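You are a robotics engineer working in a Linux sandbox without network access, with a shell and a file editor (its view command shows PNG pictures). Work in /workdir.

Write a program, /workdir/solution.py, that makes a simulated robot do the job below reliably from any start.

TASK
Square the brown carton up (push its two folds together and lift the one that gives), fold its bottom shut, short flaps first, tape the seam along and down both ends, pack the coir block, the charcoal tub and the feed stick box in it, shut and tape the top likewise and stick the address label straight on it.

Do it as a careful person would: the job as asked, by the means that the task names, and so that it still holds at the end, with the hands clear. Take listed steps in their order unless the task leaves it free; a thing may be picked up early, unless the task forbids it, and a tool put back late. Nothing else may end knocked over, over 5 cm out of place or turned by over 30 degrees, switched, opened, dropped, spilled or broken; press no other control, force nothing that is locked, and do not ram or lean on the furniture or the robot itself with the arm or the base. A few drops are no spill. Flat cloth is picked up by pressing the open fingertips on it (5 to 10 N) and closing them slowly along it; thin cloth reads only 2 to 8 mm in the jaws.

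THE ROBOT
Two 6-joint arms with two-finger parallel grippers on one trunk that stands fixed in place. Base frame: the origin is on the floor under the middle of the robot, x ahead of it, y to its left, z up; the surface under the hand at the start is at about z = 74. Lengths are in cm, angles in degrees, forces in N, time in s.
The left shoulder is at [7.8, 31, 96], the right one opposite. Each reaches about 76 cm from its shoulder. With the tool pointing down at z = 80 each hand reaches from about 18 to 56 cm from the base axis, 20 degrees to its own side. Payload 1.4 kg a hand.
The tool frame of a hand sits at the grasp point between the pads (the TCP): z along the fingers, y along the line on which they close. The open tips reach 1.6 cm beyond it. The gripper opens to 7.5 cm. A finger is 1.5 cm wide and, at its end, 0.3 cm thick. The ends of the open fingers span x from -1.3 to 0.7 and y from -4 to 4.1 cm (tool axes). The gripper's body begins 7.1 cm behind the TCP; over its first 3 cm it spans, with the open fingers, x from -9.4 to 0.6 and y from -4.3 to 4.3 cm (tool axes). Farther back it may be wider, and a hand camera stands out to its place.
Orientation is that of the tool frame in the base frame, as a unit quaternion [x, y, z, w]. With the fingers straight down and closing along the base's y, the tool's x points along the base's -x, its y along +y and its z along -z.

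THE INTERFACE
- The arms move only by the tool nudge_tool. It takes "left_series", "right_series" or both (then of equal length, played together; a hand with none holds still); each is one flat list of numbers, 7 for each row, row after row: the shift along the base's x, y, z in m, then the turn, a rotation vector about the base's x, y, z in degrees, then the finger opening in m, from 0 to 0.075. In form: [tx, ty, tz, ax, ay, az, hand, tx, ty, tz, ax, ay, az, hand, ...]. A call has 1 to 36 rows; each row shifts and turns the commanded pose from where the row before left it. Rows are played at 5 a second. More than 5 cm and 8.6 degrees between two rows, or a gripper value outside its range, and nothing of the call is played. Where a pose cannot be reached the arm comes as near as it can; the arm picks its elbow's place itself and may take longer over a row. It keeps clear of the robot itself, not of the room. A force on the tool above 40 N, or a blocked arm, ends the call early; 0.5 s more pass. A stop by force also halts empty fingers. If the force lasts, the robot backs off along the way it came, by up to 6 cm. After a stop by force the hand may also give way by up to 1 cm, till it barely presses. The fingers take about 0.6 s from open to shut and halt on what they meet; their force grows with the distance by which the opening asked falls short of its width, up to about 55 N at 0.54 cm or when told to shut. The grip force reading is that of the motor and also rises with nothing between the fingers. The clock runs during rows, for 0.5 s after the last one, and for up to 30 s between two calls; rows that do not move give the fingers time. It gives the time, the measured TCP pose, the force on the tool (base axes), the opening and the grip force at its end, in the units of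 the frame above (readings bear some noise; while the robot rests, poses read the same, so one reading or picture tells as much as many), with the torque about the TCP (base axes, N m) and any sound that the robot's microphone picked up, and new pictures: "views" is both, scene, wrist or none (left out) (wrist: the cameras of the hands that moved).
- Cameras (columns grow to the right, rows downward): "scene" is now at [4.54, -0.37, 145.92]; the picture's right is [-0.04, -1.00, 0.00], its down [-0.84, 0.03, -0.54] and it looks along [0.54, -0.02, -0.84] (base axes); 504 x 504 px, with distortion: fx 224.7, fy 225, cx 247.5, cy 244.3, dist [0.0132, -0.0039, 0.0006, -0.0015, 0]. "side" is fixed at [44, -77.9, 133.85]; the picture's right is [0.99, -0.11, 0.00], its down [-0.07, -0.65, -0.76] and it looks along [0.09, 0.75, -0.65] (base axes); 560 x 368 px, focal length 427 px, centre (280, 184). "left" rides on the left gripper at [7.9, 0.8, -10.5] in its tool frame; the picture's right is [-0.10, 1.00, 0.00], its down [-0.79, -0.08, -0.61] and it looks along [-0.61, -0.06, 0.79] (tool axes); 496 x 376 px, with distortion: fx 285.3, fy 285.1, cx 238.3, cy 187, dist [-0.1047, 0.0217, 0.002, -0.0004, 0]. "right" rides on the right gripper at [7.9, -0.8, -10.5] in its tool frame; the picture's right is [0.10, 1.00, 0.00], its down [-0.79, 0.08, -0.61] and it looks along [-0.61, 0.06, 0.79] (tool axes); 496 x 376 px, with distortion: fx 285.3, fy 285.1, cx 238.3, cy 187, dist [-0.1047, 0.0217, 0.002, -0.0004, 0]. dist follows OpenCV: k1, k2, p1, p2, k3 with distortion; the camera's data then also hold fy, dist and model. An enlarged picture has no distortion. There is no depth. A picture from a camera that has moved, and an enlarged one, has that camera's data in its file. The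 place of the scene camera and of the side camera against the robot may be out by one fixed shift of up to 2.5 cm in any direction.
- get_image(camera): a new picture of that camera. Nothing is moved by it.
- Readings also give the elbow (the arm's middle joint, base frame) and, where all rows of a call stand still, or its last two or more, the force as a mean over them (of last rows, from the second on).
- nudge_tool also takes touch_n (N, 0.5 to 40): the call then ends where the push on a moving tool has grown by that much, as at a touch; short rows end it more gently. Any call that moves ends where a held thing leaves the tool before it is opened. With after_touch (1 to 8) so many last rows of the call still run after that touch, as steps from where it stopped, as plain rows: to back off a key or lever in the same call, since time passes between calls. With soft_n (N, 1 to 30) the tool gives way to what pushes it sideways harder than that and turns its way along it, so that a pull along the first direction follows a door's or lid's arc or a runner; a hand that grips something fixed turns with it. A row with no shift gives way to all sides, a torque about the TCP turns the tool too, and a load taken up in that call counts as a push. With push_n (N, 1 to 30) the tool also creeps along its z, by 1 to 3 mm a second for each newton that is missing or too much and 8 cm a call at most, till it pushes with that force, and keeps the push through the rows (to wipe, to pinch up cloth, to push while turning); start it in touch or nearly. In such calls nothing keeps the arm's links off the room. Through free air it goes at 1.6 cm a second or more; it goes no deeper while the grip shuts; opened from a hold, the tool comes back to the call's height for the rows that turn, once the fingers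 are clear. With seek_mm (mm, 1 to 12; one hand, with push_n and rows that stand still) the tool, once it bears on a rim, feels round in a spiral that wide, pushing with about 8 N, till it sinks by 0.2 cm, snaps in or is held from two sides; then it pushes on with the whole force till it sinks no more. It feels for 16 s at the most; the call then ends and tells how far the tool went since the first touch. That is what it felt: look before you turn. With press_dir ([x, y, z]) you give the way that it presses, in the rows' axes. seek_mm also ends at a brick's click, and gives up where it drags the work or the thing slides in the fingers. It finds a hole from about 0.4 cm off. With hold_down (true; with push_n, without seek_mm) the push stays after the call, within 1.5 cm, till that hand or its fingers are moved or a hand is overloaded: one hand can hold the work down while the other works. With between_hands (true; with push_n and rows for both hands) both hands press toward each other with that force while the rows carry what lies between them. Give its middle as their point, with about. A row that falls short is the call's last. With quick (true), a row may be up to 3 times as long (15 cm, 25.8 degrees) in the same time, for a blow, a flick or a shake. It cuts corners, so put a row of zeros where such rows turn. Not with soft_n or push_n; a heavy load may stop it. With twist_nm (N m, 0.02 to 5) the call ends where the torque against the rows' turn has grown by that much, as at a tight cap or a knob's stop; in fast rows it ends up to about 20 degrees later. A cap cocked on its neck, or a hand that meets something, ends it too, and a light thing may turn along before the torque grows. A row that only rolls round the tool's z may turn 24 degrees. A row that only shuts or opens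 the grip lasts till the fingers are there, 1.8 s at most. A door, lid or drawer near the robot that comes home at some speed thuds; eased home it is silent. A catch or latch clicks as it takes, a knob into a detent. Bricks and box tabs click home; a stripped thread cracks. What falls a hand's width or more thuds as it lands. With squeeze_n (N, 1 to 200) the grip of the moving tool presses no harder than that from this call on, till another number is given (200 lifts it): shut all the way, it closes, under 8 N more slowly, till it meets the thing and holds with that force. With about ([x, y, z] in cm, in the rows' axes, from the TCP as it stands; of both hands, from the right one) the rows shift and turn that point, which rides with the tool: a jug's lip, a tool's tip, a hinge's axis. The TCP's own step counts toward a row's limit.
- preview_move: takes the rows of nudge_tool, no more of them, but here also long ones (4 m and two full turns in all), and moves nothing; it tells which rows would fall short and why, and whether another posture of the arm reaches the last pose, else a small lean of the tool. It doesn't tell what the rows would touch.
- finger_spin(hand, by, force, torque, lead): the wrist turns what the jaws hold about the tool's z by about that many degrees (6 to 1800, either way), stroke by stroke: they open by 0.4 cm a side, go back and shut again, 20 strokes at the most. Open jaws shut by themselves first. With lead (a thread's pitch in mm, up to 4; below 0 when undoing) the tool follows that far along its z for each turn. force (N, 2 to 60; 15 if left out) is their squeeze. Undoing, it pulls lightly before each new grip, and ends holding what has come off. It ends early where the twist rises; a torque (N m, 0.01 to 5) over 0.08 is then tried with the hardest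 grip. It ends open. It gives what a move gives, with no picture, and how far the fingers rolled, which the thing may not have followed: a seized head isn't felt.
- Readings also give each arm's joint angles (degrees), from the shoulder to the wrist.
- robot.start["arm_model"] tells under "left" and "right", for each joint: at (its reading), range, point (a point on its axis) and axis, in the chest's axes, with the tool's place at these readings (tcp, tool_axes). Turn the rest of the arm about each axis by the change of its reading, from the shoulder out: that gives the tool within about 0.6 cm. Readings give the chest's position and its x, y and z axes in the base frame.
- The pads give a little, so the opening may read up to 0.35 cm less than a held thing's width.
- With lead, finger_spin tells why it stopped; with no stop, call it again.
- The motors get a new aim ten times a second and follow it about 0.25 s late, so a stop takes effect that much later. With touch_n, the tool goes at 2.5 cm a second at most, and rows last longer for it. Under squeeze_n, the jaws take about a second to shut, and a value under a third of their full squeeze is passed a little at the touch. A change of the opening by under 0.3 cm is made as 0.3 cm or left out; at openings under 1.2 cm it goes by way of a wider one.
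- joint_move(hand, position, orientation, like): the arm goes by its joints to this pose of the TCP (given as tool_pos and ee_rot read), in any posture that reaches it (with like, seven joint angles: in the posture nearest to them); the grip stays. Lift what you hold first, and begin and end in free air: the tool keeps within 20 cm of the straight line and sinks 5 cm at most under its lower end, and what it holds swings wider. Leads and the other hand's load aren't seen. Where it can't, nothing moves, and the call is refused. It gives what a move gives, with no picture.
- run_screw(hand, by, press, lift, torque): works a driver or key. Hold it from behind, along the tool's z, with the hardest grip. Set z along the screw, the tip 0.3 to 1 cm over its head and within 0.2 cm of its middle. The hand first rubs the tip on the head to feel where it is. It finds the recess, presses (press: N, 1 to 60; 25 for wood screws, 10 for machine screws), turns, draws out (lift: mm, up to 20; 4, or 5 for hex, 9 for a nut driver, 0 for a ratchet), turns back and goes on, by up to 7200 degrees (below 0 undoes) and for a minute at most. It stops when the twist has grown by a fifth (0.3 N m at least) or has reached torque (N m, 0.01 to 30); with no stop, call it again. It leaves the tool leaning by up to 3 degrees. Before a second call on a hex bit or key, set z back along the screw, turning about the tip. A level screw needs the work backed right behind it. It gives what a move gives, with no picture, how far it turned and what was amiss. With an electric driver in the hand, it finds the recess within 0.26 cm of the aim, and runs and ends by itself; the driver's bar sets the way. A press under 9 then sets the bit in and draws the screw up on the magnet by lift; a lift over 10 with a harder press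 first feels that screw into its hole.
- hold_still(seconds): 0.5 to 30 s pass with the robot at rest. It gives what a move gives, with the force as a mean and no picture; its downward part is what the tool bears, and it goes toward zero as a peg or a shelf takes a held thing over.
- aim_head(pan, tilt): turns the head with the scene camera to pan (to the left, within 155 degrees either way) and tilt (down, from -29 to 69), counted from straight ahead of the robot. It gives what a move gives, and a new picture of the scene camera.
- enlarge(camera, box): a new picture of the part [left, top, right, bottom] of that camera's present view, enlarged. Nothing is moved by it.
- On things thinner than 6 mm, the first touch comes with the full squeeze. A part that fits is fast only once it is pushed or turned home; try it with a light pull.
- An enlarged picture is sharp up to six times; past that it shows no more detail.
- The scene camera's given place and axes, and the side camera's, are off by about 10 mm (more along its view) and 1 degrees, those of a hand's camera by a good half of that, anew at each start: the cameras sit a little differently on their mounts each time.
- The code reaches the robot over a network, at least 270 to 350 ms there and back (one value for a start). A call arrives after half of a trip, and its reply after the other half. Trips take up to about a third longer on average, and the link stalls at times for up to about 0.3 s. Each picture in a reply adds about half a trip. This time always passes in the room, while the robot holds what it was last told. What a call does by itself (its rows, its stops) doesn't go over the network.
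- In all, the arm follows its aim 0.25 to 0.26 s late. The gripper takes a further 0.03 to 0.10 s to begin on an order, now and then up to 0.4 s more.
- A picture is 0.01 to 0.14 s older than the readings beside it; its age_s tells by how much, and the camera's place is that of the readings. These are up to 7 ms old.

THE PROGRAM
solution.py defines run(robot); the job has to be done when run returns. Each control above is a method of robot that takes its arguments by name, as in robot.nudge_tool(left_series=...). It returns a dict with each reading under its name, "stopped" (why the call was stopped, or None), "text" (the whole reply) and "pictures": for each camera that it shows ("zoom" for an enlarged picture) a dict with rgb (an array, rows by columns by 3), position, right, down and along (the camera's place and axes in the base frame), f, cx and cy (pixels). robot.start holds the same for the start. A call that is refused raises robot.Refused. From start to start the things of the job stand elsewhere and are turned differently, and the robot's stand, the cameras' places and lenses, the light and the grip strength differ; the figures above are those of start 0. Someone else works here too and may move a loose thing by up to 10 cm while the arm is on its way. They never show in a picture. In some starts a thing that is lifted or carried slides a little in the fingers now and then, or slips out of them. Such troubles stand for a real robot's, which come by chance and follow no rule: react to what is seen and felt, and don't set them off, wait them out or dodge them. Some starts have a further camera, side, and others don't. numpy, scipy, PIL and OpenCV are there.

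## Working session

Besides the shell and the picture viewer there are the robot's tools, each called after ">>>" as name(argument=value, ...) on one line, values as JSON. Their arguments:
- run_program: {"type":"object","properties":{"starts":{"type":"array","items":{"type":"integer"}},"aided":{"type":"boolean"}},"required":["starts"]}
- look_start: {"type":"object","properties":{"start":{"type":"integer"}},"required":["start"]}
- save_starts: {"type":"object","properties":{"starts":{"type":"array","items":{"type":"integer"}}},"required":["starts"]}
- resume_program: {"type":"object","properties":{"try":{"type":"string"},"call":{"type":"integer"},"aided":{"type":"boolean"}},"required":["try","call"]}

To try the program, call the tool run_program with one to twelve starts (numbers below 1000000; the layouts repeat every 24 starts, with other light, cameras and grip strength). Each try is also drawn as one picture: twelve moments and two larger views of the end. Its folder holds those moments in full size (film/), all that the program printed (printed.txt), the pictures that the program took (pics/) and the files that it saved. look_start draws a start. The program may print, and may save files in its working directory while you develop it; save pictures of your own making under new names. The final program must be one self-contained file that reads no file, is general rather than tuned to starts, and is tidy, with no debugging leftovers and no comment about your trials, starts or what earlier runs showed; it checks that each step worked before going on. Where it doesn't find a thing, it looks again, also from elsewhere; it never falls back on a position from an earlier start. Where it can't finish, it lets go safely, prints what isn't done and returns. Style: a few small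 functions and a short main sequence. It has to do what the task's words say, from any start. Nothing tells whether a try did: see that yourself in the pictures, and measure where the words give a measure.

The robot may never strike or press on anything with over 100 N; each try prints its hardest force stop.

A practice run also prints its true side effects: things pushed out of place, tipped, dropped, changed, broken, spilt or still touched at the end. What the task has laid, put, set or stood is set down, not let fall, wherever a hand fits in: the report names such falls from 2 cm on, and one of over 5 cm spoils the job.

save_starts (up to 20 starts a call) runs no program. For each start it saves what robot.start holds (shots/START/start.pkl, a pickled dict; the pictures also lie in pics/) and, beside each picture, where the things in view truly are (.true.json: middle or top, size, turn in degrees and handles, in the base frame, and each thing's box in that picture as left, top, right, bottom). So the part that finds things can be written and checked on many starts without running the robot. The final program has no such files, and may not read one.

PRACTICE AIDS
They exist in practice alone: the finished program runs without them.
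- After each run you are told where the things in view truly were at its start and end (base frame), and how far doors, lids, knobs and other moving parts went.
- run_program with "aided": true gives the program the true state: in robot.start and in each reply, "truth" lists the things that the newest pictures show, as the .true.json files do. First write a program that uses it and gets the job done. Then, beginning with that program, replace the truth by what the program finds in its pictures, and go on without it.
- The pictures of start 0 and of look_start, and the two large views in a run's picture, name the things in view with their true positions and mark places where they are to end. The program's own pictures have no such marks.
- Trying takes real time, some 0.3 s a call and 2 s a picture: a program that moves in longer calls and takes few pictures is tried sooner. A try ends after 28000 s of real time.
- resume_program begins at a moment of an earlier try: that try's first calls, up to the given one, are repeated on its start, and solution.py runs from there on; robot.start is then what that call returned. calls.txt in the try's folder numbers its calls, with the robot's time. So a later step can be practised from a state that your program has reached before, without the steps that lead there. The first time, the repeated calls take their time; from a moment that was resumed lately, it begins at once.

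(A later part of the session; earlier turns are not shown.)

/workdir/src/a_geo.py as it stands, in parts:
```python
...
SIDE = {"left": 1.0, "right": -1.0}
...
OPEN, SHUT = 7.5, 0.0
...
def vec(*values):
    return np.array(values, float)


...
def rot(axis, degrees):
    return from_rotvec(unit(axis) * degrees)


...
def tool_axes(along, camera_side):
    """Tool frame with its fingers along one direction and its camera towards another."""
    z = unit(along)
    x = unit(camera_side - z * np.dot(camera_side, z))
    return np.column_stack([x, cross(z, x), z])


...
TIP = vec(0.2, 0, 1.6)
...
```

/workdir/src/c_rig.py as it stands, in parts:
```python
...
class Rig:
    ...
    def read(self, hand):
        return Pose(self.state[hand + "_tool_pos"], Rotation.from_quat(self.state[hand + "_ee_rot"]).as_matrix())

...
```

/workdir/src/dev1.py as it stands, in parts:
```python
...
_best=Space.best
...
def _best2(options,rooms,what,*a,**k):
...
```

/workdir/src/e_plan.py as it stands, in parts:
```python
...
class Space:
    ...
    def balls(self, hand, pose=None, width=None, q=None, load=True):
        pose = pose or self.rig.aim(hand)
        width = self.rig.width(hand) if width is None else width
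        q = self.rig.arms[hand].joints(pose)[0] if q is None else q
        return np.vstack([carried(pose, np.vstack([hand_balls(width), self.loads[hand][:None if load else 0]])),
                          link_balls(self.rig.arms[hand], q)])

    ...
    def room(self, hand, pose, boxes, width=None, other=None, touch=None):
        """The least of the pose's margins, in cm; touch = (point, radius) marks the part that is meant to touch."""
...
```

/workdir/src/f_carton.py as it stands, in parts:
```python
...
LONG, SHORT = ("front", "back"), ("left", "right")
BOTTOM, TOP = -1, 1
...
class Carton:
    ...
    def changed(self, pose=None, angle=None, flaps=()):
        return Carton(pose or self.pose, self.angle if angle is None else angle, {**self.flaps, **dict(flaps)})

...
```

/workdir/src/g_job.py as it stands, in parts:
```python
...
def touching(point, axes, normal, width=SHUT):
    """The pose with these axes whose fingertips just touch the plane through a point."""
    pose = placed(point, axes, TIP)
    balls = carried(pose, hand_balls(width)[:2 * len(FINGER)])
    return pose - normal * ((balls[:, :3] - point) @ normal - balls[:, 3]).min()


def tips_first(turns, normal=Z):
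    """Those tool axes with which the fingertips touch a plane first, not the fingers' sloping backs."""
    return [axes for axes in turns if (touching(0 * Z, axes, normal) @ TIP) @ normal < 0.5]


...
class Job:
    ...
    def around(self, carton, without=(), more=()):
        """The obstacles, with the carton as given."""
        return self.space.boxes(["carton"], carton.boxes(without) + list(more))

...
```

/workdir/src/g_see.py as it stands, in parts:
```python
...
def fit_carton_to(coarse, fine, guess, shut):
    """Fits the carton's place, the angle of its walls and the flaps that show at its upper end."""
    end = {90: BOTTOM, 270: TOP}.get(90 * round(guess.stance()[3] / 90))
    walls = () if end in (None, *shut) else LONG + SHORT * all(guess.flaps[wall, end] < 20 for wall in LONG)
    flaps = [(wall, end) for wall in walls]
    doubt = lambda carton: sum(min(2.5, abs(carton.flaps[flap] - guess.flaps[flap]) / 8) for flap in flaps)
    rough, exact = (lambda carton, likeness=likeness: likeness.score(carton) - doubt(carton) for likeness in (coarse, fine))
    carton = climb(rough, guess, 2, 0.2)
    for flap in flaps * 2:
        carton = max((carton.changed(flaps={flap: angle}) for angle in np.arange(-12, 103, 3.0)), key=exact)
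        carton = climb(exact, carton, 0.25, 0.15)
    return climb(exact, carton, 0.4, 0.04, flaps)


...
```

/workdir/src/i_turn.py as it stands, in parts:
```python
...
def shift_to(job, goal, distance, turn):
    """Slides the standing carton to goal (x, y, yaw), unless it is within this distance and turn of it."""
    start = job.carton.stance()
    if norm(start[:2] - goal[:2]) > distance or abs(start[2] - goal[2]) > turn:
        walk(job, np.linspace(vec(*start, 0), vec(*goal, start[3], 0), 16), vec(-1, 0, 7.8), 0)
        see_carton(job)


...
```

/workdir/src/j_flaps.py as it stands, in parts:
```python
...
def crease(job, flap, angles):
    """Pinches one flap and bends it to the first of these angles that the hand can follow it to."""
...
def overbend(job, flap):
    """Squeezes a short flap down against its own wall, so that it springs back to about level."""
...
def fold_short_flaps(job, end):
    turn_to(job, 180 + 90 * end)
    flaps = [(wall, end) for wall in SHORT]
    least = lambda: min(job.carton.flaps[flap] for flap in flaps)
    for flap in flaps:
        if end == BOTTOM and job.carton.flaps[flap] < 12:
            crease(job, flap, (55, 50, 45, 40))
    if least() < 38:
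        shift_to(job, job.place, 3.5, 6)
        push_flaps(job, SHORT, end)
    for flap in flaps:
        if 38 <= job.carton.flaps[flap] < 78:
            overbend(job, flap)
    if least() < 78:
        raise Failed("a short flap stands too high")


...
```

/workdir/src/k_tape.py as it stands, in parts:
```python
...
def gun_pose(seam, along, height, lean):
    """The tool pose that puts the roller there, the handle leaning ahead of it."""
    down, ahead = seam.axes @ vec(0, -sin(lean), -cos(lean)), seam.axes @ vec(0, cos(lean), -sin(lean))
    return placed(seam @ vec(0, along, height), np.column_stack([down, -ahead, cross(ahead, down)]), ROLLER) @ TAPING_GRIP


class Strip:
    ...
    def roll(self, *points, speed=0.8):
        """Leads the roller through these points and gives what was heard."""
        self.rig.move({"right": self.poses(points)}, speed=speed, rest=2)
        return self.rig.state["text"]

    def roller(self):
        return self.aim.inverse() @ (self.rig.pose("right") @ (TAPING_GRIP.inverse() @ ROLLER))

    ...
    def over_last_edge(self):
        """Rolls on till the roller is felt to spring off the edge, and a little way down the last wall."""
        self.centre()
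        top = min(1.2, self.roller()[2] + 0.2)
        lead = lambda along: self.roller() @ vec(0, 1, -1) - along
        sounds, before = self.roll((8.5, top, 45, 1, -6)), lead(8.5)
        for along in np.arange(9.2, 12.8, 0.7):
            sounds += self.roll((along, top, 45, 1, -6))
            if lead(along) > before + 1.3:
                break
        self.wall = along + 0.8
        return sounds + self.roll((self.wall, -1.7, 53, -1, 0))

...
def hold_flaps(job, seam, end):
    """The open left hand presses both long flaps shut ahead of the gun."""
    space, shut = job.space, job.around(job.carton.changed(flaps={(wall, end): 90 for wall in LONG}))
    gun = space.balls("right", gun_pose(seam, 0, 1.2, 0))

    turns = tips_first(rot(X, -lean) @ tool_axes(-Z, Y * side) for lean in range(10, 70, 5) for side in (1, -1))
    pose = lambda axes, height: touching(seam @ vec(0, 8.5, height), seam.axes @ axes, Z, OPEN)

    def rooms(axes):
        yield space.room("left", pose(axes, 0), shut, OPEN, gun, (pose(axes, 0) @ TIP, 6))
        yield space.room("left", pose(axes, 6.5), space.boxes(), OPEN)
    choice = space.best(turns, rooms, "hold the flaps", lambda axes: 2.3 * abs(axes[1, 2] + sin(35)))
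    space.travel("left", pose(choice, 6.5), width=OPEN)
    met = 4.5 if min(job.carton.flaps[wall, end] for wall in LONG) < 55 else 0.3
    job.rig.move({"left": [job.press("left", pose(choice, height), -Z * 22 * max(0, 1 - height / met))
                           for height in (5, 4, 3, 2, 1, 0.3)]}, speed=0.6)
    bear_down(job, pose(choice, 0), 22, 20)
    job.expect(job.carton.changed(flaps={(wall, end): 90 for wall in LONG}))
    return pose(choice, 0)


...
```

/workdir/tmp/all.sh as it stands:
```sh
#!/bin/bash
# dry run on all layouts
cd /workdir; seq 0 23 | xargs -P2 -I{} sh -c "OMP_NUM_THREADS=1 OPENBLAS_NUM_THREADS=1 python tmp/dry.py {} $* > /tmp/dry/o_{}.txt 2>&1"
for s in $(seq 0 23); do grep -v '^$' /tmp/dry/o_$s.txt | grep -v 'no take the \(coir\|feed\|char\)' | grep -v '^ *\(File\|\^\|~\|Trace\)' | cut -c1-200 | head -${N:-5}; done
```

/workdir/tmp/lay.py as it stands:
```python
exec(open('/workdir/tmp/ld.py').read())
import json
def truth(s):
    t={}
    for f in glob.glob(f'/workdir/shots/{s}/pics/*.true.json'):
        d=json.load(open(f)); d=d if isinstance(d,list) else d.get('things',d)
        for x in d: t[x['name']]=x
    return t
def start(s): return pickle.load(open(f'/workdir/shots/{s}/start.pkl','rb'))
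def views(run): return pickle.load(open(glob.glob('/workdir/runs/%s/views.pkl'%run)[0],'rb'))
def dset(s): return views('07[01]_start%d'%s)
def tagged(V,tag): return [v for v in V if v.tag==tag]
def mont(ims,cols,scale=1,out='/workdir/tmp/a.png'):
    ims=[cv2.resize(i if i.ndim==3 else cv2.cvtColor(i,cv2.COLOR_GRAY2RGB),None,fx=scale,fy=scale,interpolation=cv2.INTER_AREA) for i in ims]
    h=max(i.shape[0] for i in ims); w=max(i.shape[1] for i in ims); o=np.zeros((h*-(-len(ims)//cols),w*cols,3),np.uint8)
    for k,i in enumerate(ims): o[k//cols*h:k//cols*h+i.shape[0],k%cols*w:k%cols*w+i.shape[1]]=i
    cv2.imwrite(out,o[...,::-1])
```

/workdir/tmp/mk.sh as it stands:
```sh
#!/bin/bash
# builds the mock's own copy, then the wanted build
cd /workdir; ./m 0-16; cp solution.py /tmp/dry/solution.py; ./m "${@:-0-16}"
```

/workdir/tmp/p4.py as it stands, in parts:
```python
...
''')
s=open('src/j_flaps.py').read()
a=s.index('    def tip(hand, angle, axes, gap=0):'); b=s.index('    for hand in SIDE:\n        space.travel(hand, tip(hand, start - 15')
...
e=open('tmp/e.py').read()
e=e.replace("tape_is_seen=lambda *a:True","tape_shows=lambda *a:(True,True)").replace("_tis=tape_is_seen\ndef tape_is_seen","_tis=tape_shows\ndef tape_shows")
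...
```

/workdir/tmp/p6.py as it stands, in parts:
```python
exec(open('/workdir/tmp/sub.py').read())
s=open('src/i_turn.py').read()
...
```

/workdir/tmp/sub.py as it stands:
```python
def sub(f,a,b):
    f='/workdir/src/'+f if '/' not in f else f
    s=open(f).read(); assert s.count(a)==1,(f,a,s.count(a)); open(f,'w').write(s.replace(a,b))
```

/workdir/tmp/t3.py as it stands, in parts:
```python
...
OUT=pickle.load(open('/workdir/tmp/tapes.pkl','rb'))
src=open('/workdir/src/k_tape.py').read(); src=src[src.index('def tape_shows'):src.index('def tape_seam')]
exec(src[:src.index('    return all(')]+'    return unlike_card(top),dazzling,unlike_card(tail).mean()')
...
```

View /workdir/tmp/a.png

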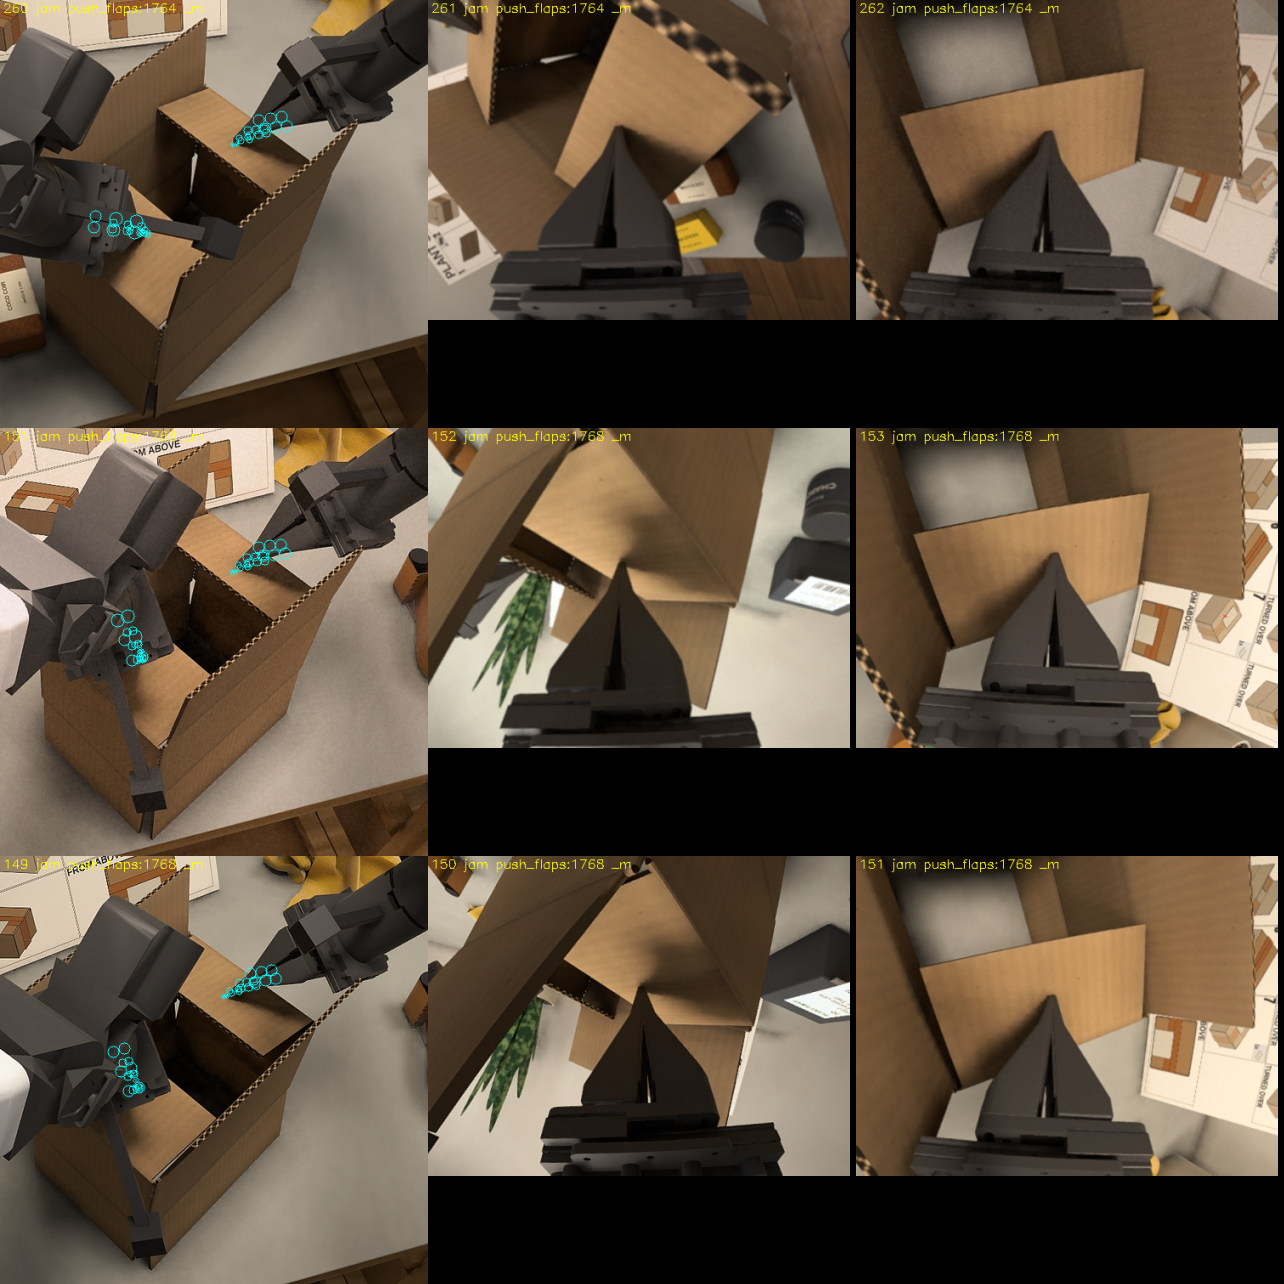

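```bash
cd /workdir; python - <<'E'
exec(open('tmp/sub.py').read())
sub('src/j_flaps.py','''        if end == BOTTOM and job.carton.flaps[flap] < 12:''','''        if job.carton.flaps[flap] < 12:''')
sub('src/j_flaps.py','''    for flap in flaps:
        if 38 <= job.carton.flaps[flap] < 78:
            overbend(job, flap)
    if least() < 78:''','''    for flap in flaps * 2:
        if 38 <= job.carton.flaps[flap] < 78:
            overbend(job, flap)
    if least() < 70:''')
sub('src/k_tape.py','''        top = min(1.2, self.roller()[2] + 0.2)
        lead = lambda along: self.roller() @ vec(0, 1, -1) - along
        sounds, before = self.roll((8.5, top, 45, 1, -6)), lead(8.5)
        for along in np.arange(9.2, 12.8, 0.7):
            sounds += self.roll((along, top, 45, 1, -6))''','''        sounds = self.roll((8.5, min(1.2, self.roller()[2] + 0.2), 45, 1, -6))
        self.aim += Z * (self.roller()[2] - 0.4)
        lead = lambda along: self.roller() @ vec(0, 1, -1) - along
        before = lead(8.5)
        for along in np.arange(9.2, 12.8, 0.7):
            sounds += self.roll((along, 0.7, 45, 1, -6))''')
sub('src/k_tape.py','''    """The open left hand presses both long flaps shut ahead of the gun."""
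    space, shut = job.space, job.around(job.carton.changed(flaps={(wall, end): 90 for wall in LONG}))
    gun = space.balls("right", gun_pose(seam, 0, 1.2, 0))

    turns = tips_first(rot(X, -lean) @ tool_axes(-Z, Y * side) for lean in range(10, 70, 5) for side in (1, -1))
    pose = lambda axes, height: touching(seam @ vec(0, 8.5, height), seam.axes @ axes, Z, OPEN)

    def rooms(axes):
        yield space.room("left", pose(axes, 0), shut, OPEN, gun, (pose(axes, 0) @ TIP, 6))''','''    """The open left hand presses both long flaps shut ahead of the gun; its fingertips slide a little as they do."""
    space, shut = job.space, job.around(job.carton.changed(flaps={(wall, end): 90 for wall in LONG}))
    gun = space.balls("right", gun_pose(seam, 0, 1.2, 0))
    turns = tips_first(rot(X, -lean) @ tool_axes(-Z, Y * side) for lean in range(10, 70, 5) for side in (1, -1))
    pose = lambda axes, height, slid=0: touching(seam @ vec(0, 7.4 + slid, height), seam.axes @ axes, Z, OPEN)

    def rooms(axes):
        yield space.room("left", pose(axes, 0, 1.1), shut, OPEN, gun, (pose(axes, 0, 1.1) @ TIP, 6))''')
E
cat src/e_plan.py src/y_main.py; sed -n 1,70p src/g_job.py
```

```text
# ---------------------------------------------------------------- keeping clear of things

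FINGER = np.array([(x, y, z, r) for xs, y, z, r in (
    ((0.45, -0.15), 0.1, 1.38, 0.22), ((0.35, -0.9), 0.15, 0.5, 0.33), ((0.3, -0.9, -2.1), 0.25, -0.6, 0.4),
    ((0.15, -1.6, -3.3), 0.45, -2, 0.55), ((-0.1, -2.6, -5), 0.8, -3.5, 0.8),
    ((-0.4, -3, -5.5, -8.2), 1.2, -5.2, 1.15)) for x in xs])
PALM = np.array([(x, y, -7.25, 1.15) for x in (-0.2, -3.1, -6, -8.9) for y in (-2.9, 0, 2.9)]
                + [(-4.4, 0, -10.5, 3.1), (-4.4, 0, -13.5, 3.1), (1, 0, -11, 1.6), (4.5, 0, -11.5, 1.6),
                   (8.2, -1.3, -11.8, 2), (8.2, 1.3, -11.8, 2)])
LINK_RADII = vec(3.3, 3.3, 3.3, 4.1, 4.1, 4.3, 4, 4, 4, 4, 5, 4, 4, 4)
STAND = [(Pose((-3, 0, 70)), vec(17, 45, 19.3)), (Pose((0, 0, 120)), vec(5, 5, 32))]


def carried(pose, balls):
    return np.column_stack([pose @ balls[:, :3], balls[:, 3]])


def hand_balls(width):
    finger = FINGER + (0, width / 2, 0, 0)
    return np.vstack([finger, finger * (1, -1, 1, 1), PALM])


def link_balls(arm, q):
    shoulder, elbow, joint, centre, _ = arm_links(arm.hand, q + arm.offsets)
    motor = unit(cross(centre - joint, heading(q[0] + 90)))
    points = [centre + 6 * motor, centre + 3.5 * motor, (centre + joint) / 2 + 4.5 * motor, centre, (centre + joint) / 2,
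              *np.linspace(joint, elbow, 6), *np.linspace(elbow, shoulder, 6)[1:4]]
    return np.column_stack([arm.base @ points, LINK_RADII])


def ball_gap(these, those):
    apart = np.linalg.norm(these[:, None, :3] - those[None, :, :3], axis=2)
    return (apart - these[:, 3:] - those[:, 3]).min()


class Boxes:
    """Obstacles, each a pose and its half sizes."""

    def __init__(self, boxes):
        self.pos = np.array([pose.pos for pose, _ in boxes])[:, None]
        self.axes = np.array([pose.axes for pose, _ in boxes])
        self.half = np.array([half for _, half in boxes])[:, None]

    def gaps(self, balls):
        out = abs((balls[:, :3] - self.pos) @ self.axes) - self.half
        return (np.linalg.norm(np.maximum(out, 0), axis=2) + np.minimum(out.max(2), 0)).min(0) - balls[:, 3]


def tool_turns(max_tilt=90, step=15, about=-Z):
    """Tool axes that point within max_tilt of a direction, with the camera on every side."""
    frame = tool_axes(about, X if abs(about[0]) < 0.9 else Z)
    return [frame @ rot(heading(side), tilt) @ rot(Z, roll)
            for tilt in np.arange(0, max_tilt + 1, step)
            for side in np.linspace(0, 360, max(1, round(360 * sin(tilt) / step)), endpoint=False)
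            for roll in np.arange(0, 360, 1.5 * step)]


def stopovers(first, last):
    """Joint angles to try on the way from one posture to another: none, then the arm raised, then any nearby."""
    inside = lambda q: np.clip(q, JOINT_LOW + 10, JOINT_HIGH - 10)
    yield first
    for lift in (10, 20, 30, 42):
        for q in (first, last):
            yield inside(q + vec(0, -1, 0, 1, 0, 0) * min(lift, q[1] + 15))
    random = np.random.default_rng(0)
    for attempt in range(500):
        spread = vec(12, 12, 12, 18, 18, 18) * min(0.4 + attempt / 50, 2.5)
        yield inside(first + (last - first) * random.uniform(-0.1, 1.1) + spread * random.normal(size=6) - (0, 12, 0, -8, 0, 0))


class Space:
    """Knows what stands in the room, rates hand poses by the room they leave and finds ways between them."""

    def __init__(self, rig):
        self.rig, self.stand = rig, Boxes(STAND)
        self.things = {"table": [(Pose((90, 0, TABLE - 20)), vec(80, 120, 20))]}
        self.loads = {hand: np.zeros((0, 4)) for hand in SIDE}

    def boxes(self, without=(), more=()):
        return Boxes([box for name, boxes in self.things.items() if name not in without for box in boxes] + list(more))

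    def balls(self, hand, pose=None, width=None, q=None, load=True):
        pose = pose or self.rig.aim(hand)
        width = self.rig.width(hand) if width is None else width
        q = self.rig.arms[hand].joints(pose)[0] if q is None else q
        return np.vstack([carried(pose, np.vstack([hand_balls(width), self.loads[hand][:None if load else 0]])),
                          link_balls(self.rig.arms[hand], q)])

    def other(self, hand):
        return self.balls("left" if hand == "right" else "right")

    def room(self, hand, pose, boxes, width=None, other=None, touch=None):
        """The least of the pose's margins, in cm; touch = (point, radius) marks the part that is meant to touch."""
        q, margin = self.rig.arms[hand].joints(pose)
        if margin < 0:
            return margin / 5
        balls = self.balls(hand, pose, width, q)
        gaps = boxes.gaps(balls)
        if touch is not None:
            gaps += 3 * np.clip(1.5 - np.linalg.norm(balls[:, :3] - touch[0], axis=1) / touch[1], 0, 1)
        apart = 9 if other is None else ball_gap(balls, other) - 1.5
        return min(margin / 5, gaps.min(), self.stand.gaps(balls[:-2]).min() - 1.5, apart)

    @staticmethod
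    def best(options, rooms, what, cost=lambda option: 0, enough=2.0, least=0.2):
        """The option with the most room for its cost; rooms(option) yields its margins one by one."""
        chosen, top = None, -np.inf
        for option in sorted(options, key=cost):
            price, room = cost(option), enough
            if enough - price <= top:
                break
            for margin in rooms(option):
                room = min(room, margin)
                if room < least or room - price <= top:
                    break
            else:
                chosen, top = option, room - price
        if chosen is None:
            raise NoWay("found no way to " + what)
        return chosen

    def way(self, hand, goal, width=None):
        """A free way by the joints from where the hand is to the goal."""
        arm, start, boxes, other = self.rig.arms[hand], self.rig.aim(hand), self.boxes(), self.other(hand)
        room = lambda pose: self.room(hand, pose, boxes, width, other)
        ends = [(pose, room(pose)) for pose in (start, goal)]

        def leg(a, b):
            poses = [arm.pose_at(q) for q in np.linspace(a, b, int(abs(b - a).max() / 4) + 2)[1:]]
            needed = lambda pose: min(1.8, *(at - 0.15 + 0.12 * norm(pose.pos - end.pos) for end, at in ends))
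            return poses if all(room(pose) >= needed(pose) for pose in poses[::-1]) else None

        first, last = arm.joints(start)[0], arm.joints(goal)[0]
        trees = [[(first, [])], [(last, [])]]
        for middle in stopovers(first, last):
            links = []
            for tree in trees:
                q, path = min(tree, key=lambda node: norm(node[0] - middle))
                links.append(leg(q, middle))
                if links[-1]:
                    tree.append((middle, path + links[-1]))
            if all(links):
                return trees[0][-1][1] + trees[1][-1][1][-2::-1] + [goal]
        raise Failed("found no free way for the %s hand" % hand)

    def travel(self, hand, goal, width=None, speed=4.5, rest=0, slack=2.0):
        """Takes the hand to within slack of the goal; its opening changes on the way, where there is the most room."""
        before = self.rig.width(hand)
        way = self.way(hand, goal, before if width is None else max(before, width))
        legs = [(way, width, rest)]
        if width is not None and abs(width - before) > 0.5:
            boxes = self.boxes()
            rooms = [min(4, boxes.gaps(self.balls(hand, pose)).min()) for pose in [self.rig.aim(hand)] + way[:-1]]
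            split = int(np.argmax(rooms))
            legs = [(way[:split], None, 0), (way[split:], width, rest)]
        for poses, grip, rows in legs:
            if poses:
                self.rig.move({hand: poses}, speed=speed, grip=grip, rest=rows)
        if self.rig.pose(hand).gap(goal)[0] > slack and norm(self.rig.force(hand)) < 12:
            self.rig.sent[hand] = self.rig.read(hand)
            self.rig.move({hand: goal}, rest=rest)
        if self.rig.pose(hand).gap(goal)[0] > 3:
            raise Failed("the %s hand did not get where it was sent" % hand)

    def withdraw(self, hand):
        """Takes a hand out of a tight place, upwards or back along its fingers, whichever is freer."""
        start, boxes, ways = self.rig.pose(hand), self.boxes(), []
        room = lambda pose: self.room(hand, pose, boxes)
        for direction in (Z, -start.axes[:, 2], unit(Z - start.axes[:, 2])):
            ways.append([start])
            while room(ways[-1][-1]) < 2 and len(ways[-1]) < 14 and self.rig.arms[hand].joints(ways[-1][-1])[1] > 3:
                ways[-1].append(ways[-1][-1] + direction * 1.5)
        self.rig.move({hand: max(ways, key=lambda way: sum(min(0.3, room(pose)) - 0.4 for pose in way) + room(way[-1]))}, speed=1.5)


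# ---------------------------------------------------------------- the job

def back_off(job):
    """After a step has failed: frees the hands, sets down what they hold and looks at the carton again."""
    rig = job.rig
    for hand in SIDE:
        name, grip = job.held.get(hand, (None, None))
        if name in KINDS and rig.set_grip(hand, SHUT, rest=3) < 1:
            lost = (rig.pose(hand) @ grip.inverse()).towards(job.places[name], 0.5)
            job.put(name, level(*lost.pos[:2], bearing(lost.axes[:, 0])))
            let_go(job, hand, 3)
        elif name is None and rig.width(hand) < 7:
            let_go(job, hand, min(OPEN, rig.width(hand) + 1.5))
        with suppress(Failed):  # a move stops where card comes out from between the fingers
            job.space.withdraw(hand)
        job.space.withdraw(hand)
    if any(name == GUN for name, _ in job.held.values()):
        leave_gun(job, job.places[GUN])
    job.park()
    if job.carton and job.seen.angle < 12 and job.carton.angle < 12:
        see_flat(job)
    elif job.carton:
        see_carton(job)
    for hand in [hand for hand, (name, _) in job.held.items() if name in SIZES]:
        put_aside(job, hand)


def attempt(job, step, *arguments):
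    """Does a step, and after each trouble backs off and tries it anew; tells whether it got done."""
    for number in range(9):
        try:
            if number:
                back_off(job)
            step(job, *arguments)
            return True
        except (Failed, job.rig.robot.Refused, ValueError) as trouble:
            print("Trouble: %s." % trouble)
    return False


STEPS = [("find the things", get_to_know),
         ("lay the tape gun ready", lay_gun_ready),
         ("square the carton up", square_up),
         ("stand it bottom up", turn_to, 90),
         ("fold the bottom's short flaps", fold_short_flaps, BOTTOM),
         ("fold the bottom's long flaps", fold_long_flaps, BOTTOM),
         ("tape the bottom", tape_seam, BOTTOM),
         ("turn the carton upright", turn_to, 270),
         ("pack the coir block", pack, COIR, 1),
         ("pack the feed stick box", pack, FEED, -1),
         ("pack the charcoal tub", pack, TUB, 1),
         ("fold the top's short flaps", fold_short_flaps, TOP),
         ("fold the top's long flaps", fold_long_flaps, TOP),
         ("tape the top", tape_seam, TOP),
         ("put the tape gun back", put_gun_back),
         ("lay the label on", lay_label),
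         ("press the label on", press_label)]


def give_up(job):
    """Sets down whatever is still held, frees the hands and puts the gun back, as far as that can be done."""
    rig = job.rig
    with suppress(Failed, rig.robot.Refused):
        back_off(job)
    for hand in list(job.held):
        with suppress(Failed, rig.robot.Refused):
            rig.feel(hand, [rig.aim(hand) + Z * (TABLE + 2 - rig.aim(hand).pos[2])], 1, 12)
            let_go(job, hand, OPEN)
            job.space.withdraw(hand)
    if GUN in job.turned:
        attempt(job, put_gun_back)


def run(robot):
    job = Job(robot)
    for number, (_, step, *arguments) in enumerate(STEPS):
        if not attempt(job, step, *arguments):
            give_up(job)
            print("Not done: %s." % "; ".join(what for what, *_ in STEPS[number:]))
            return
    print("The parcel is packed, taped and labelled.")


# ---------------------------------------------------------------- the job's state

PARK = {"left": Pose((24, 42, 99), DOWN), "right": Pose((20, -57, 100), rot(Z, -45) @ DOWN)}


def other_hand(hand):
    return "left" if hand == "right" else "right"


def touching(point, axes, normal, width=SHUT):
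    """The pose with these axes whose fingertips just touch the plane through a point."""
    pose = placed(point, axes, TIP)
    balls = carried(pose, hand_balls(width)[:2 * len(FINGER)])
    return pose - normal * ((balls[:, :3] - point) @ normal - balls[:, 3]).min()


def tips_first(turns, normal=Z):
    """Those tool axes with which the fingertips touch a plane first, not the fingers' sloping backs."""
    return [axes for axes in turns if (touching(0 * Z, axes, normal) @ TIP) @ normal < 0.5]


def drawn_back(pose, distance):
    return pose @ Pose(-Z * distance)


class Job:
    """The robot and what it knows of the things."""

    def __init__(self, robot):
        self.rig = Rig(robot)
        self.space = Space(self.rig)
        self.places, self.held, self.turned, self.edge = {}, {}, set(), 19.0
        self.carton, self.seen, self.taped, self.strips_heard = None, None, set(), {BOTTOM: 0, TOP: 0}

    def expect(self, carton):
        self.carton = carton
        self.space.things["carton"] = carton.boxes()

    def put(self, name, pose):
        self.places[name] = pose
        self.space.things[name] = [(pose @ box, half) for box, half in KINDS[name].boxes]

    def hold(self, hand, name, grip, balls):
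        """Notes that a hand has taken a thing; grip is the tool's pose in the thing's frame."""
        self.space.things.pop(name, None)
        self.held[hand] = name, grip
        self.space.loads[hand] = carried(grip.inverse(), balls)

    def release(self, hand):
        self.held.pop(hand, None)
        self.space.loads[hand] = np.zeros((0, 4))

    def around(self, carton, without=(), more=()):
        """The obstacles, with the carton as given."""
        return self.space.boxes(["carton"], carton.boxes(without) + list(more))

    def park(self, *hands):
        for hand in hands or SIDE:
            if self.rig.read(hand).gap(PARK[hand])[0] > 4:
                self.space.travel(hand, self.rig.arms[hand].true(PARK[hand]), slack=0.7)

    def pinch(self, hand):
        if not 0.12 < self.rig.set_grip(hand, SHUT) < 0.6:
            raise Failed("the %s hand did not get hold of the flap" % hand)

    def press(self, hand, pose, force, at=TIP):
        return self.rig.arms[hand].pressing(pose, force, at)
```

```bash
cd /workdir
tmp/mk.sh 0-16; (N=3 timeout 570 tmp/all.sh +noise > /tmp/all.out 2>&1); grep -v "DRY: load" /tmp/all.out | cut -c1-170 | tail -50
```

```text
 0 step 16 ok troubles 0 real 30
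 1 step 16 ok troubles 0 real 26
 2 step 16 ok troubles 0 real 34
 3 step 16 ok troubles 0 real 30
 4 step 16 ok troubles 0 real 37
 5 step 16 ok troubles 0 real 29
 6 step 16 ok troubles 0 real 26
 7 step 16 ok troubles 0 real 37
 8 step 16 ok troubles 0 real 33
 9 step 16 ok troubles 0 real 31
10 step 16 ok troubles 0 real 38
11 step 16 ok troubles 0 real 40
12 step 16 ok troubles 0 real 26
13 step 16 ok troubles 0 real 31
14 step 16 ok troubles 0 real 29
15 step 16 ok troubles 0 real 27
16 step 16 ok troubles 0 real 38
17 step 16 ok troubles 0 real 32
18 step 16 ok troubles 0 real 29
19 step 16 ok troubles 0 real 33
20 step 16 ok troubles 0 real 40
21 step 11 FAILED Failed('found no free way for the right hand') troubles 0 real 33
22 step 16 ok troubles 0 real 37
23 step 16 ok troubles 0 real 47
```

```bash
cd /workdir; cat tmp/all.sh; python tmp/dry.py 21 +noise +v 2>&1 | grep -v "DRY: load" | tail -32 | cut -c1-200
```

```text
#!/bin/bash
# dry run on all layouts
cd /workdir; seq 0 23 | xargs -P2 -I{} sh -c "OMP_NUM_THREADS=1 OPENBLAS_NUM_THREADS=1 python tmp/dry.py {} $* > /tmp/dry/o_{}.txt 2>&1"
for s in $(seq 0 23); do grep -v '^$' /tmp/dry/o_$s.txt | grep -v 'no take the \(coir\|feed\|char\)' | grep -v '^ *\(File\|\^\|~\|Trace\)' | cut -c1-200 | head -${N:-5}; done
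   > clamp the carton (array([ 0.8,  0.5, -0.2]), array([0.1, 0.2, 1. ])) room -0.0 0s
-- 7 turn the carton upright done, call 187, t 490, real 25
   > bring the coir block near right P(44.0,-7.0,74.0;178) P(0.0,0.0,3.3;0) -1.45 P(44.5,-6.0,74.0;100) room 1.7 0s
   > take the coir block P(44.5,-6.0,74.0;100) room 2.1 0s
   > pack the coir block 6 room 2.1 0s
-- 8 pack the coir block done, call 213, t 550, real 26
   > draw the feed stick box clear [-6.76  1.81  0.  ] room 5.9 0s
   > draw the feed stick box clear right (array([ 0.4, -0.2, -0.9]), array([-0.3,  0.9, -0.3])) room 2.6 0s
   > bring the feed stick box near left P(49.2,-4.6,74.0;76) P(0.0,0.0,2.7;0) -0.88 P(48.5,2.0,74.0;100) room 1.4 0s
   > take the feed stick box P(48.5,2.0,74.0;100) room 2.3 0s
   > pack the feed stick box 0 room 0.9 0s
-- 9 pack the feed stick box done, call 241, t 625, real 28
   > take the charcoal tub P(38.4,4.4,74.0;-39) room 3.3 0s
   > pack the charcoal tub 6 room 1.9 0s
-- 10 pack the charcoal tub done, call 253, t 658, real 28
   > fold a flap right 45 2 -20 -1 room 1.6 0s
   > fold a flap right 50 2 10 1 room 1.2 0s
   > clamp the carton (array([ 0. , -1. , -0.3]), array([1., 0., 0.])) room 2.1 0s
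   > clamp the carton (array([ 0.6,  0.5, -0.6]), array([0.5, 0.4, 0.8])) room 0.4 0s
(job, np.linspace(vec(*start, 0), vec(*goal, start[3], 0), 16), vec(-1, 0, 7.8), 0)
    ~~~~^^^^^^^^^^^^^^^^^^^^^^^^^^^^^^^^^^^^^^^^^^^^^^^^^^^^^^^^^^^^^^^^^^^^^^^^^^^^^^^^^^^
  File "solution.py", line 1654, in walk
    space.travel(hand, pose(hand, turns[hand], 0, 2.5), width=SHUT)
    ~~~~~~~~~~~~^^^^^^^^^^^^^^^^^^^^^^^^^^^^^^^^^^^^^^^^^^^^^^^^^^^
  File "solution.py", line 853, in travel
    way = self.way(hand, goal, before if width is None else max(before, width))
  File "/workdir/tmp/dry.py", line 45, in way
    w=_way(s,hand,goal,width)
  File "solution.py", line 848, in way
    raise Failed("found no free way for the %s hand" % hand)
sol.Failed: found no free way for the right hand
```

```bash
cd /workdir; grep -n "_best\|\.best\b" src/dev1.py tmp/e.py tmp/dry.py tmp/lay.py src/harness.py | cut -c1-220; grep -n "Space.best" src/[a-y]_*.py; grep -n "def _best2" -A16 src/dev1.py | cut -c1-220; grep -n "attempt" src/harness.py
```

```text
src/dev1.py:60:_best=Space.best
src/dev1.py:62:def _best2(options,rooms,what,*a,**k):
src/dev1.py:65:        o=_best(options,rooms,what,*a,**k)
src/dev1.py:72:Space.best=staticmethod(_best2)
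tmp/e.py:20:            o=_best(opts,lambda o:[S.room(h,P(o),B,OPEN,O)],'look',lambda o:2-2*abs(unit(o[0]-tgt)@seam.axes[:,1]),3,2)
62:def _best2(options,rooms,what,*a,**k):
63-    options=list(options); t0=time.process_time()
64-    try:
65-        o=_best(options,rooms,what,*a,**k)
66-        log('   >',what,_fmt(o),'room %.1f'%min(rooms(o)),'%.0fs'%(time.process_time()-t0)); return o
67-    except Failed:
68-        R=sorted([(-min(r),i,r) for i in range(0,len(options),1+len(options)//400) for r in [list(rooms(options[i]))]])
69-        for _,i,r in R[:2]: log('   no',what,_fmt(options[i]),np.array(r))
70-        if not R: log('   no options',what)
71-        raise
72-Space.best=staticmethod(_best2)
73-_v=Rig._view
74-def _v2(s,camera,reply,name):
75-    v=_v(s,camera,reply,name); v.truth=tdict(reply); v.tag=TAG[0]+' '+caller(); v.call=s.robot.n; job=JOB[0]
76-    v.prior=getattr(job,'carton',None); v.places=dict(job.places); v.held=dict(job.held); v.hands={h:s.pose(h) for h in SIDE}
77-    v.balls=np.vstack([job.space.balls(h,s.pose(h)) for h in SIDE]); VIEWS.append(v); return v
78-Rig._view=_v2
28:            elif not attempt(job,globals()[step.__name__],*args): raise Failed('gave up')
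```

```bash
cd /workdir; python - <<'E'
exec(open('tmp/sub.py').read())
sub('src/e_plan.py','''    @staticmethod
    def best(options, rooms, what, cost=lambda option: 0, enough=2.0, least=0.2):
        """The option with the most room for its cost; rooms(option) yields its margins one by one."""
        chosen, top = None, -np.inf
        for option in sorted(options, key=cost):
            price, room = cost(option), enough
''','''    def best(self, options, rooms, what, cost=lambda option: 0, enough=2.0, least=0.2):
        """The option with the most room for its cost, give or take `variety`; rooms(option) yields its margins."""
        chosen, top = None, -np.inf
        priced = [(cost(option) + self.variety * self.random.random(), option) for option in options]
        for price, option in sorted(priced, key=lambda pair: pair[0]):
            room = enough
''')
sub('src/e_plan.py','''        self.loads = {hand: np.zeros((0, 4)) for hand in SIDE}

    def boxes''','''        self.loads = {hand: np.zeros((0, 4)) for hand in SIDE}
        self.variety, self.random = 0, np.random.default_rng(0)

    def boxes''')
sub('src/y_main.py','''    """Does a step, and after each trouble backs off and tries it anew; tells whether it got done."""
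    for number in range(9):
        try:''','''    """Does a step; after a trouble it backs off and tries anew, in time in other ways. Tells whether it got done."""
    for number in range(9):
        job.space.variety = 0.3 * max(0, number - 1)
        try:''')
sub('src/j_flaps.py','''    for flap in flaps:
        if job.carton.flaps[flap] < 12:
            crease(job, flap, (55, 50, 45, 40))
    if least() < 38:''','''    for flap in flaps:
        if job.carton.flaps[flap] < 12:
            shift_to(job, job.place, 3.5, 10)
            crease(job, flap, (55, 50, 45, 40))
    if least() < 38:''')
sub('src/dev1.py','''def _best2(options,rooms,what,*a,**k):''','''def _best2(s,options,rooms,what,*a,**k):''')
sub('src/dev1.py','''o=_best(options,rooms,what,*a,**k)''','''o=_best(s,options,rooms,what,*a,**k)''')
sub('src/dev1.py','''Space.best=staticmethod(_best2)''','''Space.best=_best2''')
sub('tmp/e.py','''o=_best(opts,''','''o=_best(S,opts,''')
E
grep -n "_best" tmp/lay.py tmp/cfit.py | head -3; tmp/mk.sh 0-16; (N=3 timeout 570 tmp/all.sh +noise > /tmp/all.out 2>&1); grep -v "DRY: load" /tmp/all.out | cut -c1-170 | grep -v "step 16 ok troubles 0"; grep -c "16 ok" /tmp/all.out
```

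```text
24
```

>>> run_program(starts=[115,116,117,118,119,120,121,122,123,124,125,126], aided=true)

```text
start 115: the program ran to its end; ended at 2104 s after 621 calls; force stops 0; side effects: none; picture: runs/093_start115/film.png
truly, at the start (base frame, cm): brown carton middle [42.1, -14.2, 74.2], turned -82.0 degrees; coir block middle [32.2, 3.7, 75.8], turned 1.0 degrees; brown carton inside top [37.7, -14.9, 81.8], turned -82.0 degrees; charcoal tub middle [33.3, 14.2, 76.8], turned 145.0 degrees; feed stick box middle [47.4, 9.9, 75.5], turned 81.0 degrees; address label middle [57.1, 3.8, 81.5], turned -99.0 degrees; brown carton front bottom flap middle [33.3, -15.5, 74.2], turned to 0.0 degrees (shut 90.0, open 0.0); brown carton left bottom flap middle [33.2, -12.0, 74.8], turned to 0.0 degrees (shut 90.0, open 0.0); brown carton back bottom flap middle [35.5, -30.3, 75.1], turned to 0.0 degrees (shut 90.0, open 0.0); brown carton left wall middle [41.6, -10.7, 74.8], turned to 2.0 degrees (shut 90.0, open 0.0); brown carton back wall middle [44.3, -29.1, 75.1], turned to 178.0 degrees (shut 90.0, open 0.0); brown carton right bottom flap middle [36.4, -33.8, 74.4], turned to -0.0 degrees (shut 90.0, open 0.0); brown carton right wall middle [44.8, -32.5, 74.4], turned to 2.0 degrees (shut 90.0, open 0.0); brown carton front top flap middle [50.9, -12.9, 74.2], turned to 0.0 degrees (shut 90.0, open 0.0); brown carton left top flap middle [50.0, -9.5, 74.8], turned to 0.0 degrees (shut 90.0, open 0.0); brown carton back top flap middle [53.0, -27.8, 75.1], turned to 0.0 degrees (shut 90.0, open 0.0)
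truly, at the end (base frame, cm): brown carton middle [50.3, -20.6, 79.2], turned -60.0 degrees; coir block middle [48.3, -23.1, 76.5], turned -60.0 degrees; brown carton inside top [43.6, -24.4, 74.8], turned -60.0 degrees; charcoal tub middle [42.3, -24.0, 77.1], turned 127.0 degrees; feed stick box middle [45.6, -30.5, 76.2], turned -63.0 degrees; address label middle [46.8, -22.6, 84.5], turned -150.0 degrees; green tape gun middle [44.8, -52.0, 76.9], turned 0.0 degrees; brown carton back wall middle [37.0, -28.3, 79.2], turned to 90.1 degrees (shut 90.0, open 0.0); brown carton back top flap middle [40.3, -26.4, 84.3], turned to 90.2 degrees (shut 90.0, open 0.0); brown carton right top flap middle [47.3, -30.8, 83.9], turned to 90.0 degrees (shut 90.0, open 0.0); brown carton right wall middle [49.2, -34.1, 79.2], turned to 89.9 degrees (shut 90.0, open 0.0); brown carton back bottom flap middle [40.3, -26.4, 74.2], turned to 90.0 degrees (shut 90.0, open 0.0)
truly, parts that move: brown carton front bottom flap turns from 90 (shut) to 0 (open) degrees: 0 at the start, -1.9 to 90.3 on the way, 90 at the end; brown carton left bottom flap turns from 90 (shut) to 0 (open) degrees: 0 at the start, 0 to 146.4 on the way, 89.7 at the end; brown carton back bottom flap turns from 90 (shut) to 0 (open) degrees: 0 at the start, -18.6 to 90.3 on the way, 90 at the end; brown carton left wall turns from 90 (shut) to 0 (open) degrees: 2 at the start, 2 to 135 on the way, 89.9 at the end; brown carton back wall turns from 90 (shut) to 0 (open) degrees: 178 at the start, 45 to 178 on the way, 90.1 at the end; brown carton right bottom flap turns from 90 (shut) to 0 (open) degrees: -0 at the start, -0 to 149.9 on the way, 89.7 at the end; brown carton right wall turns from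 90 (shut) to 0 (open) degrees: 2 at the start, 2 to 135 on the way, 89.9 at the end; brown carton front top flap turns from 90 (shut) to 0 (open) degrees: 0 at the start, -1.4 to 90.3 on the way, 90.3 at the end
step 16 ok troubles 1 real 4521

start 116: the program ran to its end; ended at 2237 s after 687 calls; force stops 0; side effects: none; picture: runs/093_start116/film.png
truly, at the start (base frame, cm): brown carton middle [45.2, -15.0, 74.2], turned -74.0 degrees; coir block middle [43.3, 3.8, 75.8], turned -6.0 degrees; brown carton inside top [40.9, -16.2, 81.8], turned -74.0 degrees; charcoal tub middle [42.6, 12.6, 76.8], turned -132.0 degrees; feed stick box middle [53.7, 10.2, 75.5], turned -98.0 degrees; address label middle [63.4, 8.7, 81.5], turned -89.0 degrees; brown carton left bottom flap middle [36.1, -13.9, 74.8], turned to 0.0 degrees (shut 90.0, open 0.0); brown carton front bottom flap middle [36.6, -17.3, 74.2], turned to 0.0 degrees (shut 90.0, open 0.0); brown carton left wall middle [44.3, -11.6, 74.8], turned to 2.0 degrees (shut 90.0, open 0.0); brown carton back bottom flap middle [40.7, -31.8, 75.1], turned to 0.0 degrees (shut 90.0, open 0.0); brown carton back wall middle [49.2, -29.4, 75.1], turned to 178.0 degrees (shut 90.0, open 0.0); brown carton left top flap middle [52.4, -9.3, 74.8], turned to 0.0 degrees (shut 90.0, open 0.0); brown carton front top flap middle [53.8, -12.6, 74.2], turned to 0.0 degrees (shut 90.0, open 0.0); brown carton back top flap middle [57.8, -27.0, 75.1], turned to 0.0 degrees (shut 90.0, open 0.0); label feeder middle [66.0, 8.8, 77.7], turned -89.0 degrees; green tape gun middle [56.4, -48.3, 76.9], turned 2.0 degrees
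truly, at the end (base frame, cm): brown carton middle [54.5, -16.0, 79.2], turned -58.0 degrees; coir block middle [52.5, -18.1, 76.5], turned -59.0 degrees; brown carton inside top [48.0, -20.0, 74.8], turned -58.0 degrees; charcoal tub middle [46.9, -20.3, 77.1], turned 3.0 degrees; feed stick box middle [50.3, -26.4, 76.2], turned -57.0 degrees; address label middle [50.9, -18.7, 84.5], turned -148.0 degrees; brown carton back wall middle [41.8, -24.6, 79.2], turned to 92.5 degrees (shut 90.0, open 0.0); brown carton back top flap middle [45.1, -22.6, 84.3], turned to 90.2 degrees (shut 90.0, open 0.0)
truly, parts that move: brown carton left bottom flap turns from 90 (shut) to 0 (open) degrees: 0 at the start, 0 to 148 on the way, 89.7 at the end; brown carton front bottom flap turns from 90 (shut) to 0 (open) degrees: 0 at the start, -1.5 to 90.3 on the way, 90 at the end; brown carton left wall turns from 90 (shut) to 0 (open) degrees: 2 at the start, 2 to 135 on the way, 87.5 at the end; brown carton back bottom flap turns from 90 (shut) to 0 (open) degrees: 0 at the start, -18.5 to 90.4 on the way, 90 at the end; brown carton back wall turns from 90 (shut) to 0 (open) degrees: 178 at the start, 45 to 178 on the way, 92.5 at the end; brown carton left top flap turns from 90 (shut) to 0 (open) degrees: 0 at the start, 0 to 147.9 on the way, 90 at the end; brown carton front top flap turns from 90 (shut) to 0 (open) degrees: 0 at the start, -0.4 to 90.3 on the way, 90.3 at the end; brown carton back top flap turns from 90 (shut) to 0 (open) degrees: 0 at the start, -4 to 90.3 on the way, 90.2 at the end
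step 16 ok troubles 1 real 4825

start 117: the program ran to its end; ended at 1157 s after 333 calls; force stops 0; side effects: swap carton front bottom is still touched; picture: runs/093_start117/film.png
truly, at the start (base frame, cm): brown carton middle [53.0, -24.5, 74.2], turned -90.0 degrees; coir block middle [44.0, -7.0, 75.8], turned -2.0 degrees; brown carton inside top [48.5, -24.5, 81.8], turned -90.0 degrees; charcoal tub middle [38.4, 4.4, 76.8], turned -84.0 degrees; feed stick box middle [56.0, -6.4, 75.5], turned 76.0 degrees; address label middle [64.5, -3.0, 81.5], turned -90.0 degrees; brown carton left bottom flap middle [44.5, -21.0, 74.8], turned to 0.0 degrees (shut 90.0, open 0.0); brown carton front bottom flap middle [44.1, -24.5, 74.2], turned to 0.0 degrees (shut 90.0, open 0.0); brown carton back bottom flap middle [44.1, -39.5, 75.1], turned to 0.0 degrees (shut 90.0, open 0.0); brown carton left wall middle [53.0, -21.0, 74.8], turned to 2.0 degrees (shut 90.0, open 0.0); brown carton right bottom flap middle [44.5, -43.0, 74.4], turned to -0.0 degrees (shut 90.0, open 0.0); brown carton back wall middle [53.0, -39.5, 75.1], turned to 178.0 degrees (shut 90.0, open 0.0); brown carton left top flap middle [61.5, -21.0, 74.8], turned to 0.0 degrees (shut 90.0, open 0.0); brown carton right wall middle [53.0, -43.0, 74.4], turned to 2.0 degrees (shut 90.0, open 0.0); brown carton front top flap middle [61.9, -24.5, 74.2], turned to 0.0 degrees (shut 90.0, open 0.0); brown carton back top flap middle [61.9, -39.5, 75.1], turned to 0.0 degrees (shut 90.0, open 0.0)
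truly, at the end (base frame, cm): brown carton middle [18.9, -46.0, 79.2], turned -102.0 degrees; coir block middle [41.1, -4.0, 75.8], turned 23.0 degrees; brown carton inside top [23.2, -47.8, 86.7], turned -102.0 degrees; charcoal tub middle [38.4, 4.4, 76.8], turned -84.0 degrees; feed stick box middle [57.7, -5.6, 75.5], turned 87.0 degrees; address label middle [64.5, -3.0, 81.5], turned -90.0 degrees; brown carton right bottom flap middle [19.7, -57.0, 88.7], turned to 36.6 degrees (shut 90.0, open 0.0); brown carton back bottom flap middle [27.3, -50.6, 94.1], turned to 0.1 degrees (shut 90.0, open 0.0); brown carton front bottom flap middle [14.6, -46.0, 87.0], turned to 1.1 degrees (shut 90.0, open 0.0); brown carton right wall middle [22.9, -59.2, 81.6], turned to 85.9 degrees (shut 90.0, open 0.0); brown carton back wall middle [31.7, -50.7, 86.3], turned to 94.1 degrees (shut 90.0, open 0.0); brown carton left bottom flap middle [23.5, -37.5, 91.4], turned to 1.0 degrees (shut 90.0, open 0.0); brown carton right top flap middle [27.0, -59.2, 74.1], turned to 1.2 degrees (shut 90.0, open 0.0); brown carton left wall middle [27.6, -37.5, 84.0], turned to 85.9 degrees (shut 90.0, open 0.0); brown carton back top flap middle [35.9, -50.7, 78.5], turned to 0.7 degrees (shut 90.0, open 0.0); brown carton front top flap middle [23.2, -46.1, 71.4], turned to -0.2 degrees (shut 90.0, open 0.0)
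truly, parts that move: brown carton left bottom flap turns from 90 (shut) to 0 (open) degrees: 0 at the start, -1.3 to 1.5 on the way, 1 at the end; brown carton front bottom flap turns from 90 (shut) to 0 (open) degrees: 0 at the start, 0 to 11.8 on the way, 1.1 at the end; brown carton back bottom flap turns from 90 (shut) to 0 (open) degrees: 0 at the start, -17.8 to 7.2 on the way, 0.1 at the end; brown carton left wall turns from 90 (shut) to 0 (open) degrees: 2 at the start, 2 to 135 on the way, 85.9 at the end; brown carton right bottom flap turns from 90 (shut) to 0 (open) degrees: -0 at the start, -0 to 88.7 on the way, 36.6 at the end; brown carton back wall turns from 90 (shut) to 0 (open) degrees: 178 at the start, 45 to 178 on the way, 94.1 at the end; brown carton left top flap turns from 90 (shut) to 0 (open) degrees: 0 at the start, -35.6 to 0.1 on the way, -14.5 at the end; brown carton right wall turns from 90 (shut) to 0 (open) degrees: 2 at the start, 2 to 135 on the way, 85.9 at the end
step 4 FAILED Failed('gave up') troubles 9 real 2517

start 118: the program ran to its end; ended at 2172 s after 638 calls; force stops 0; side effects: none; picture: runs/093_start118/film.png
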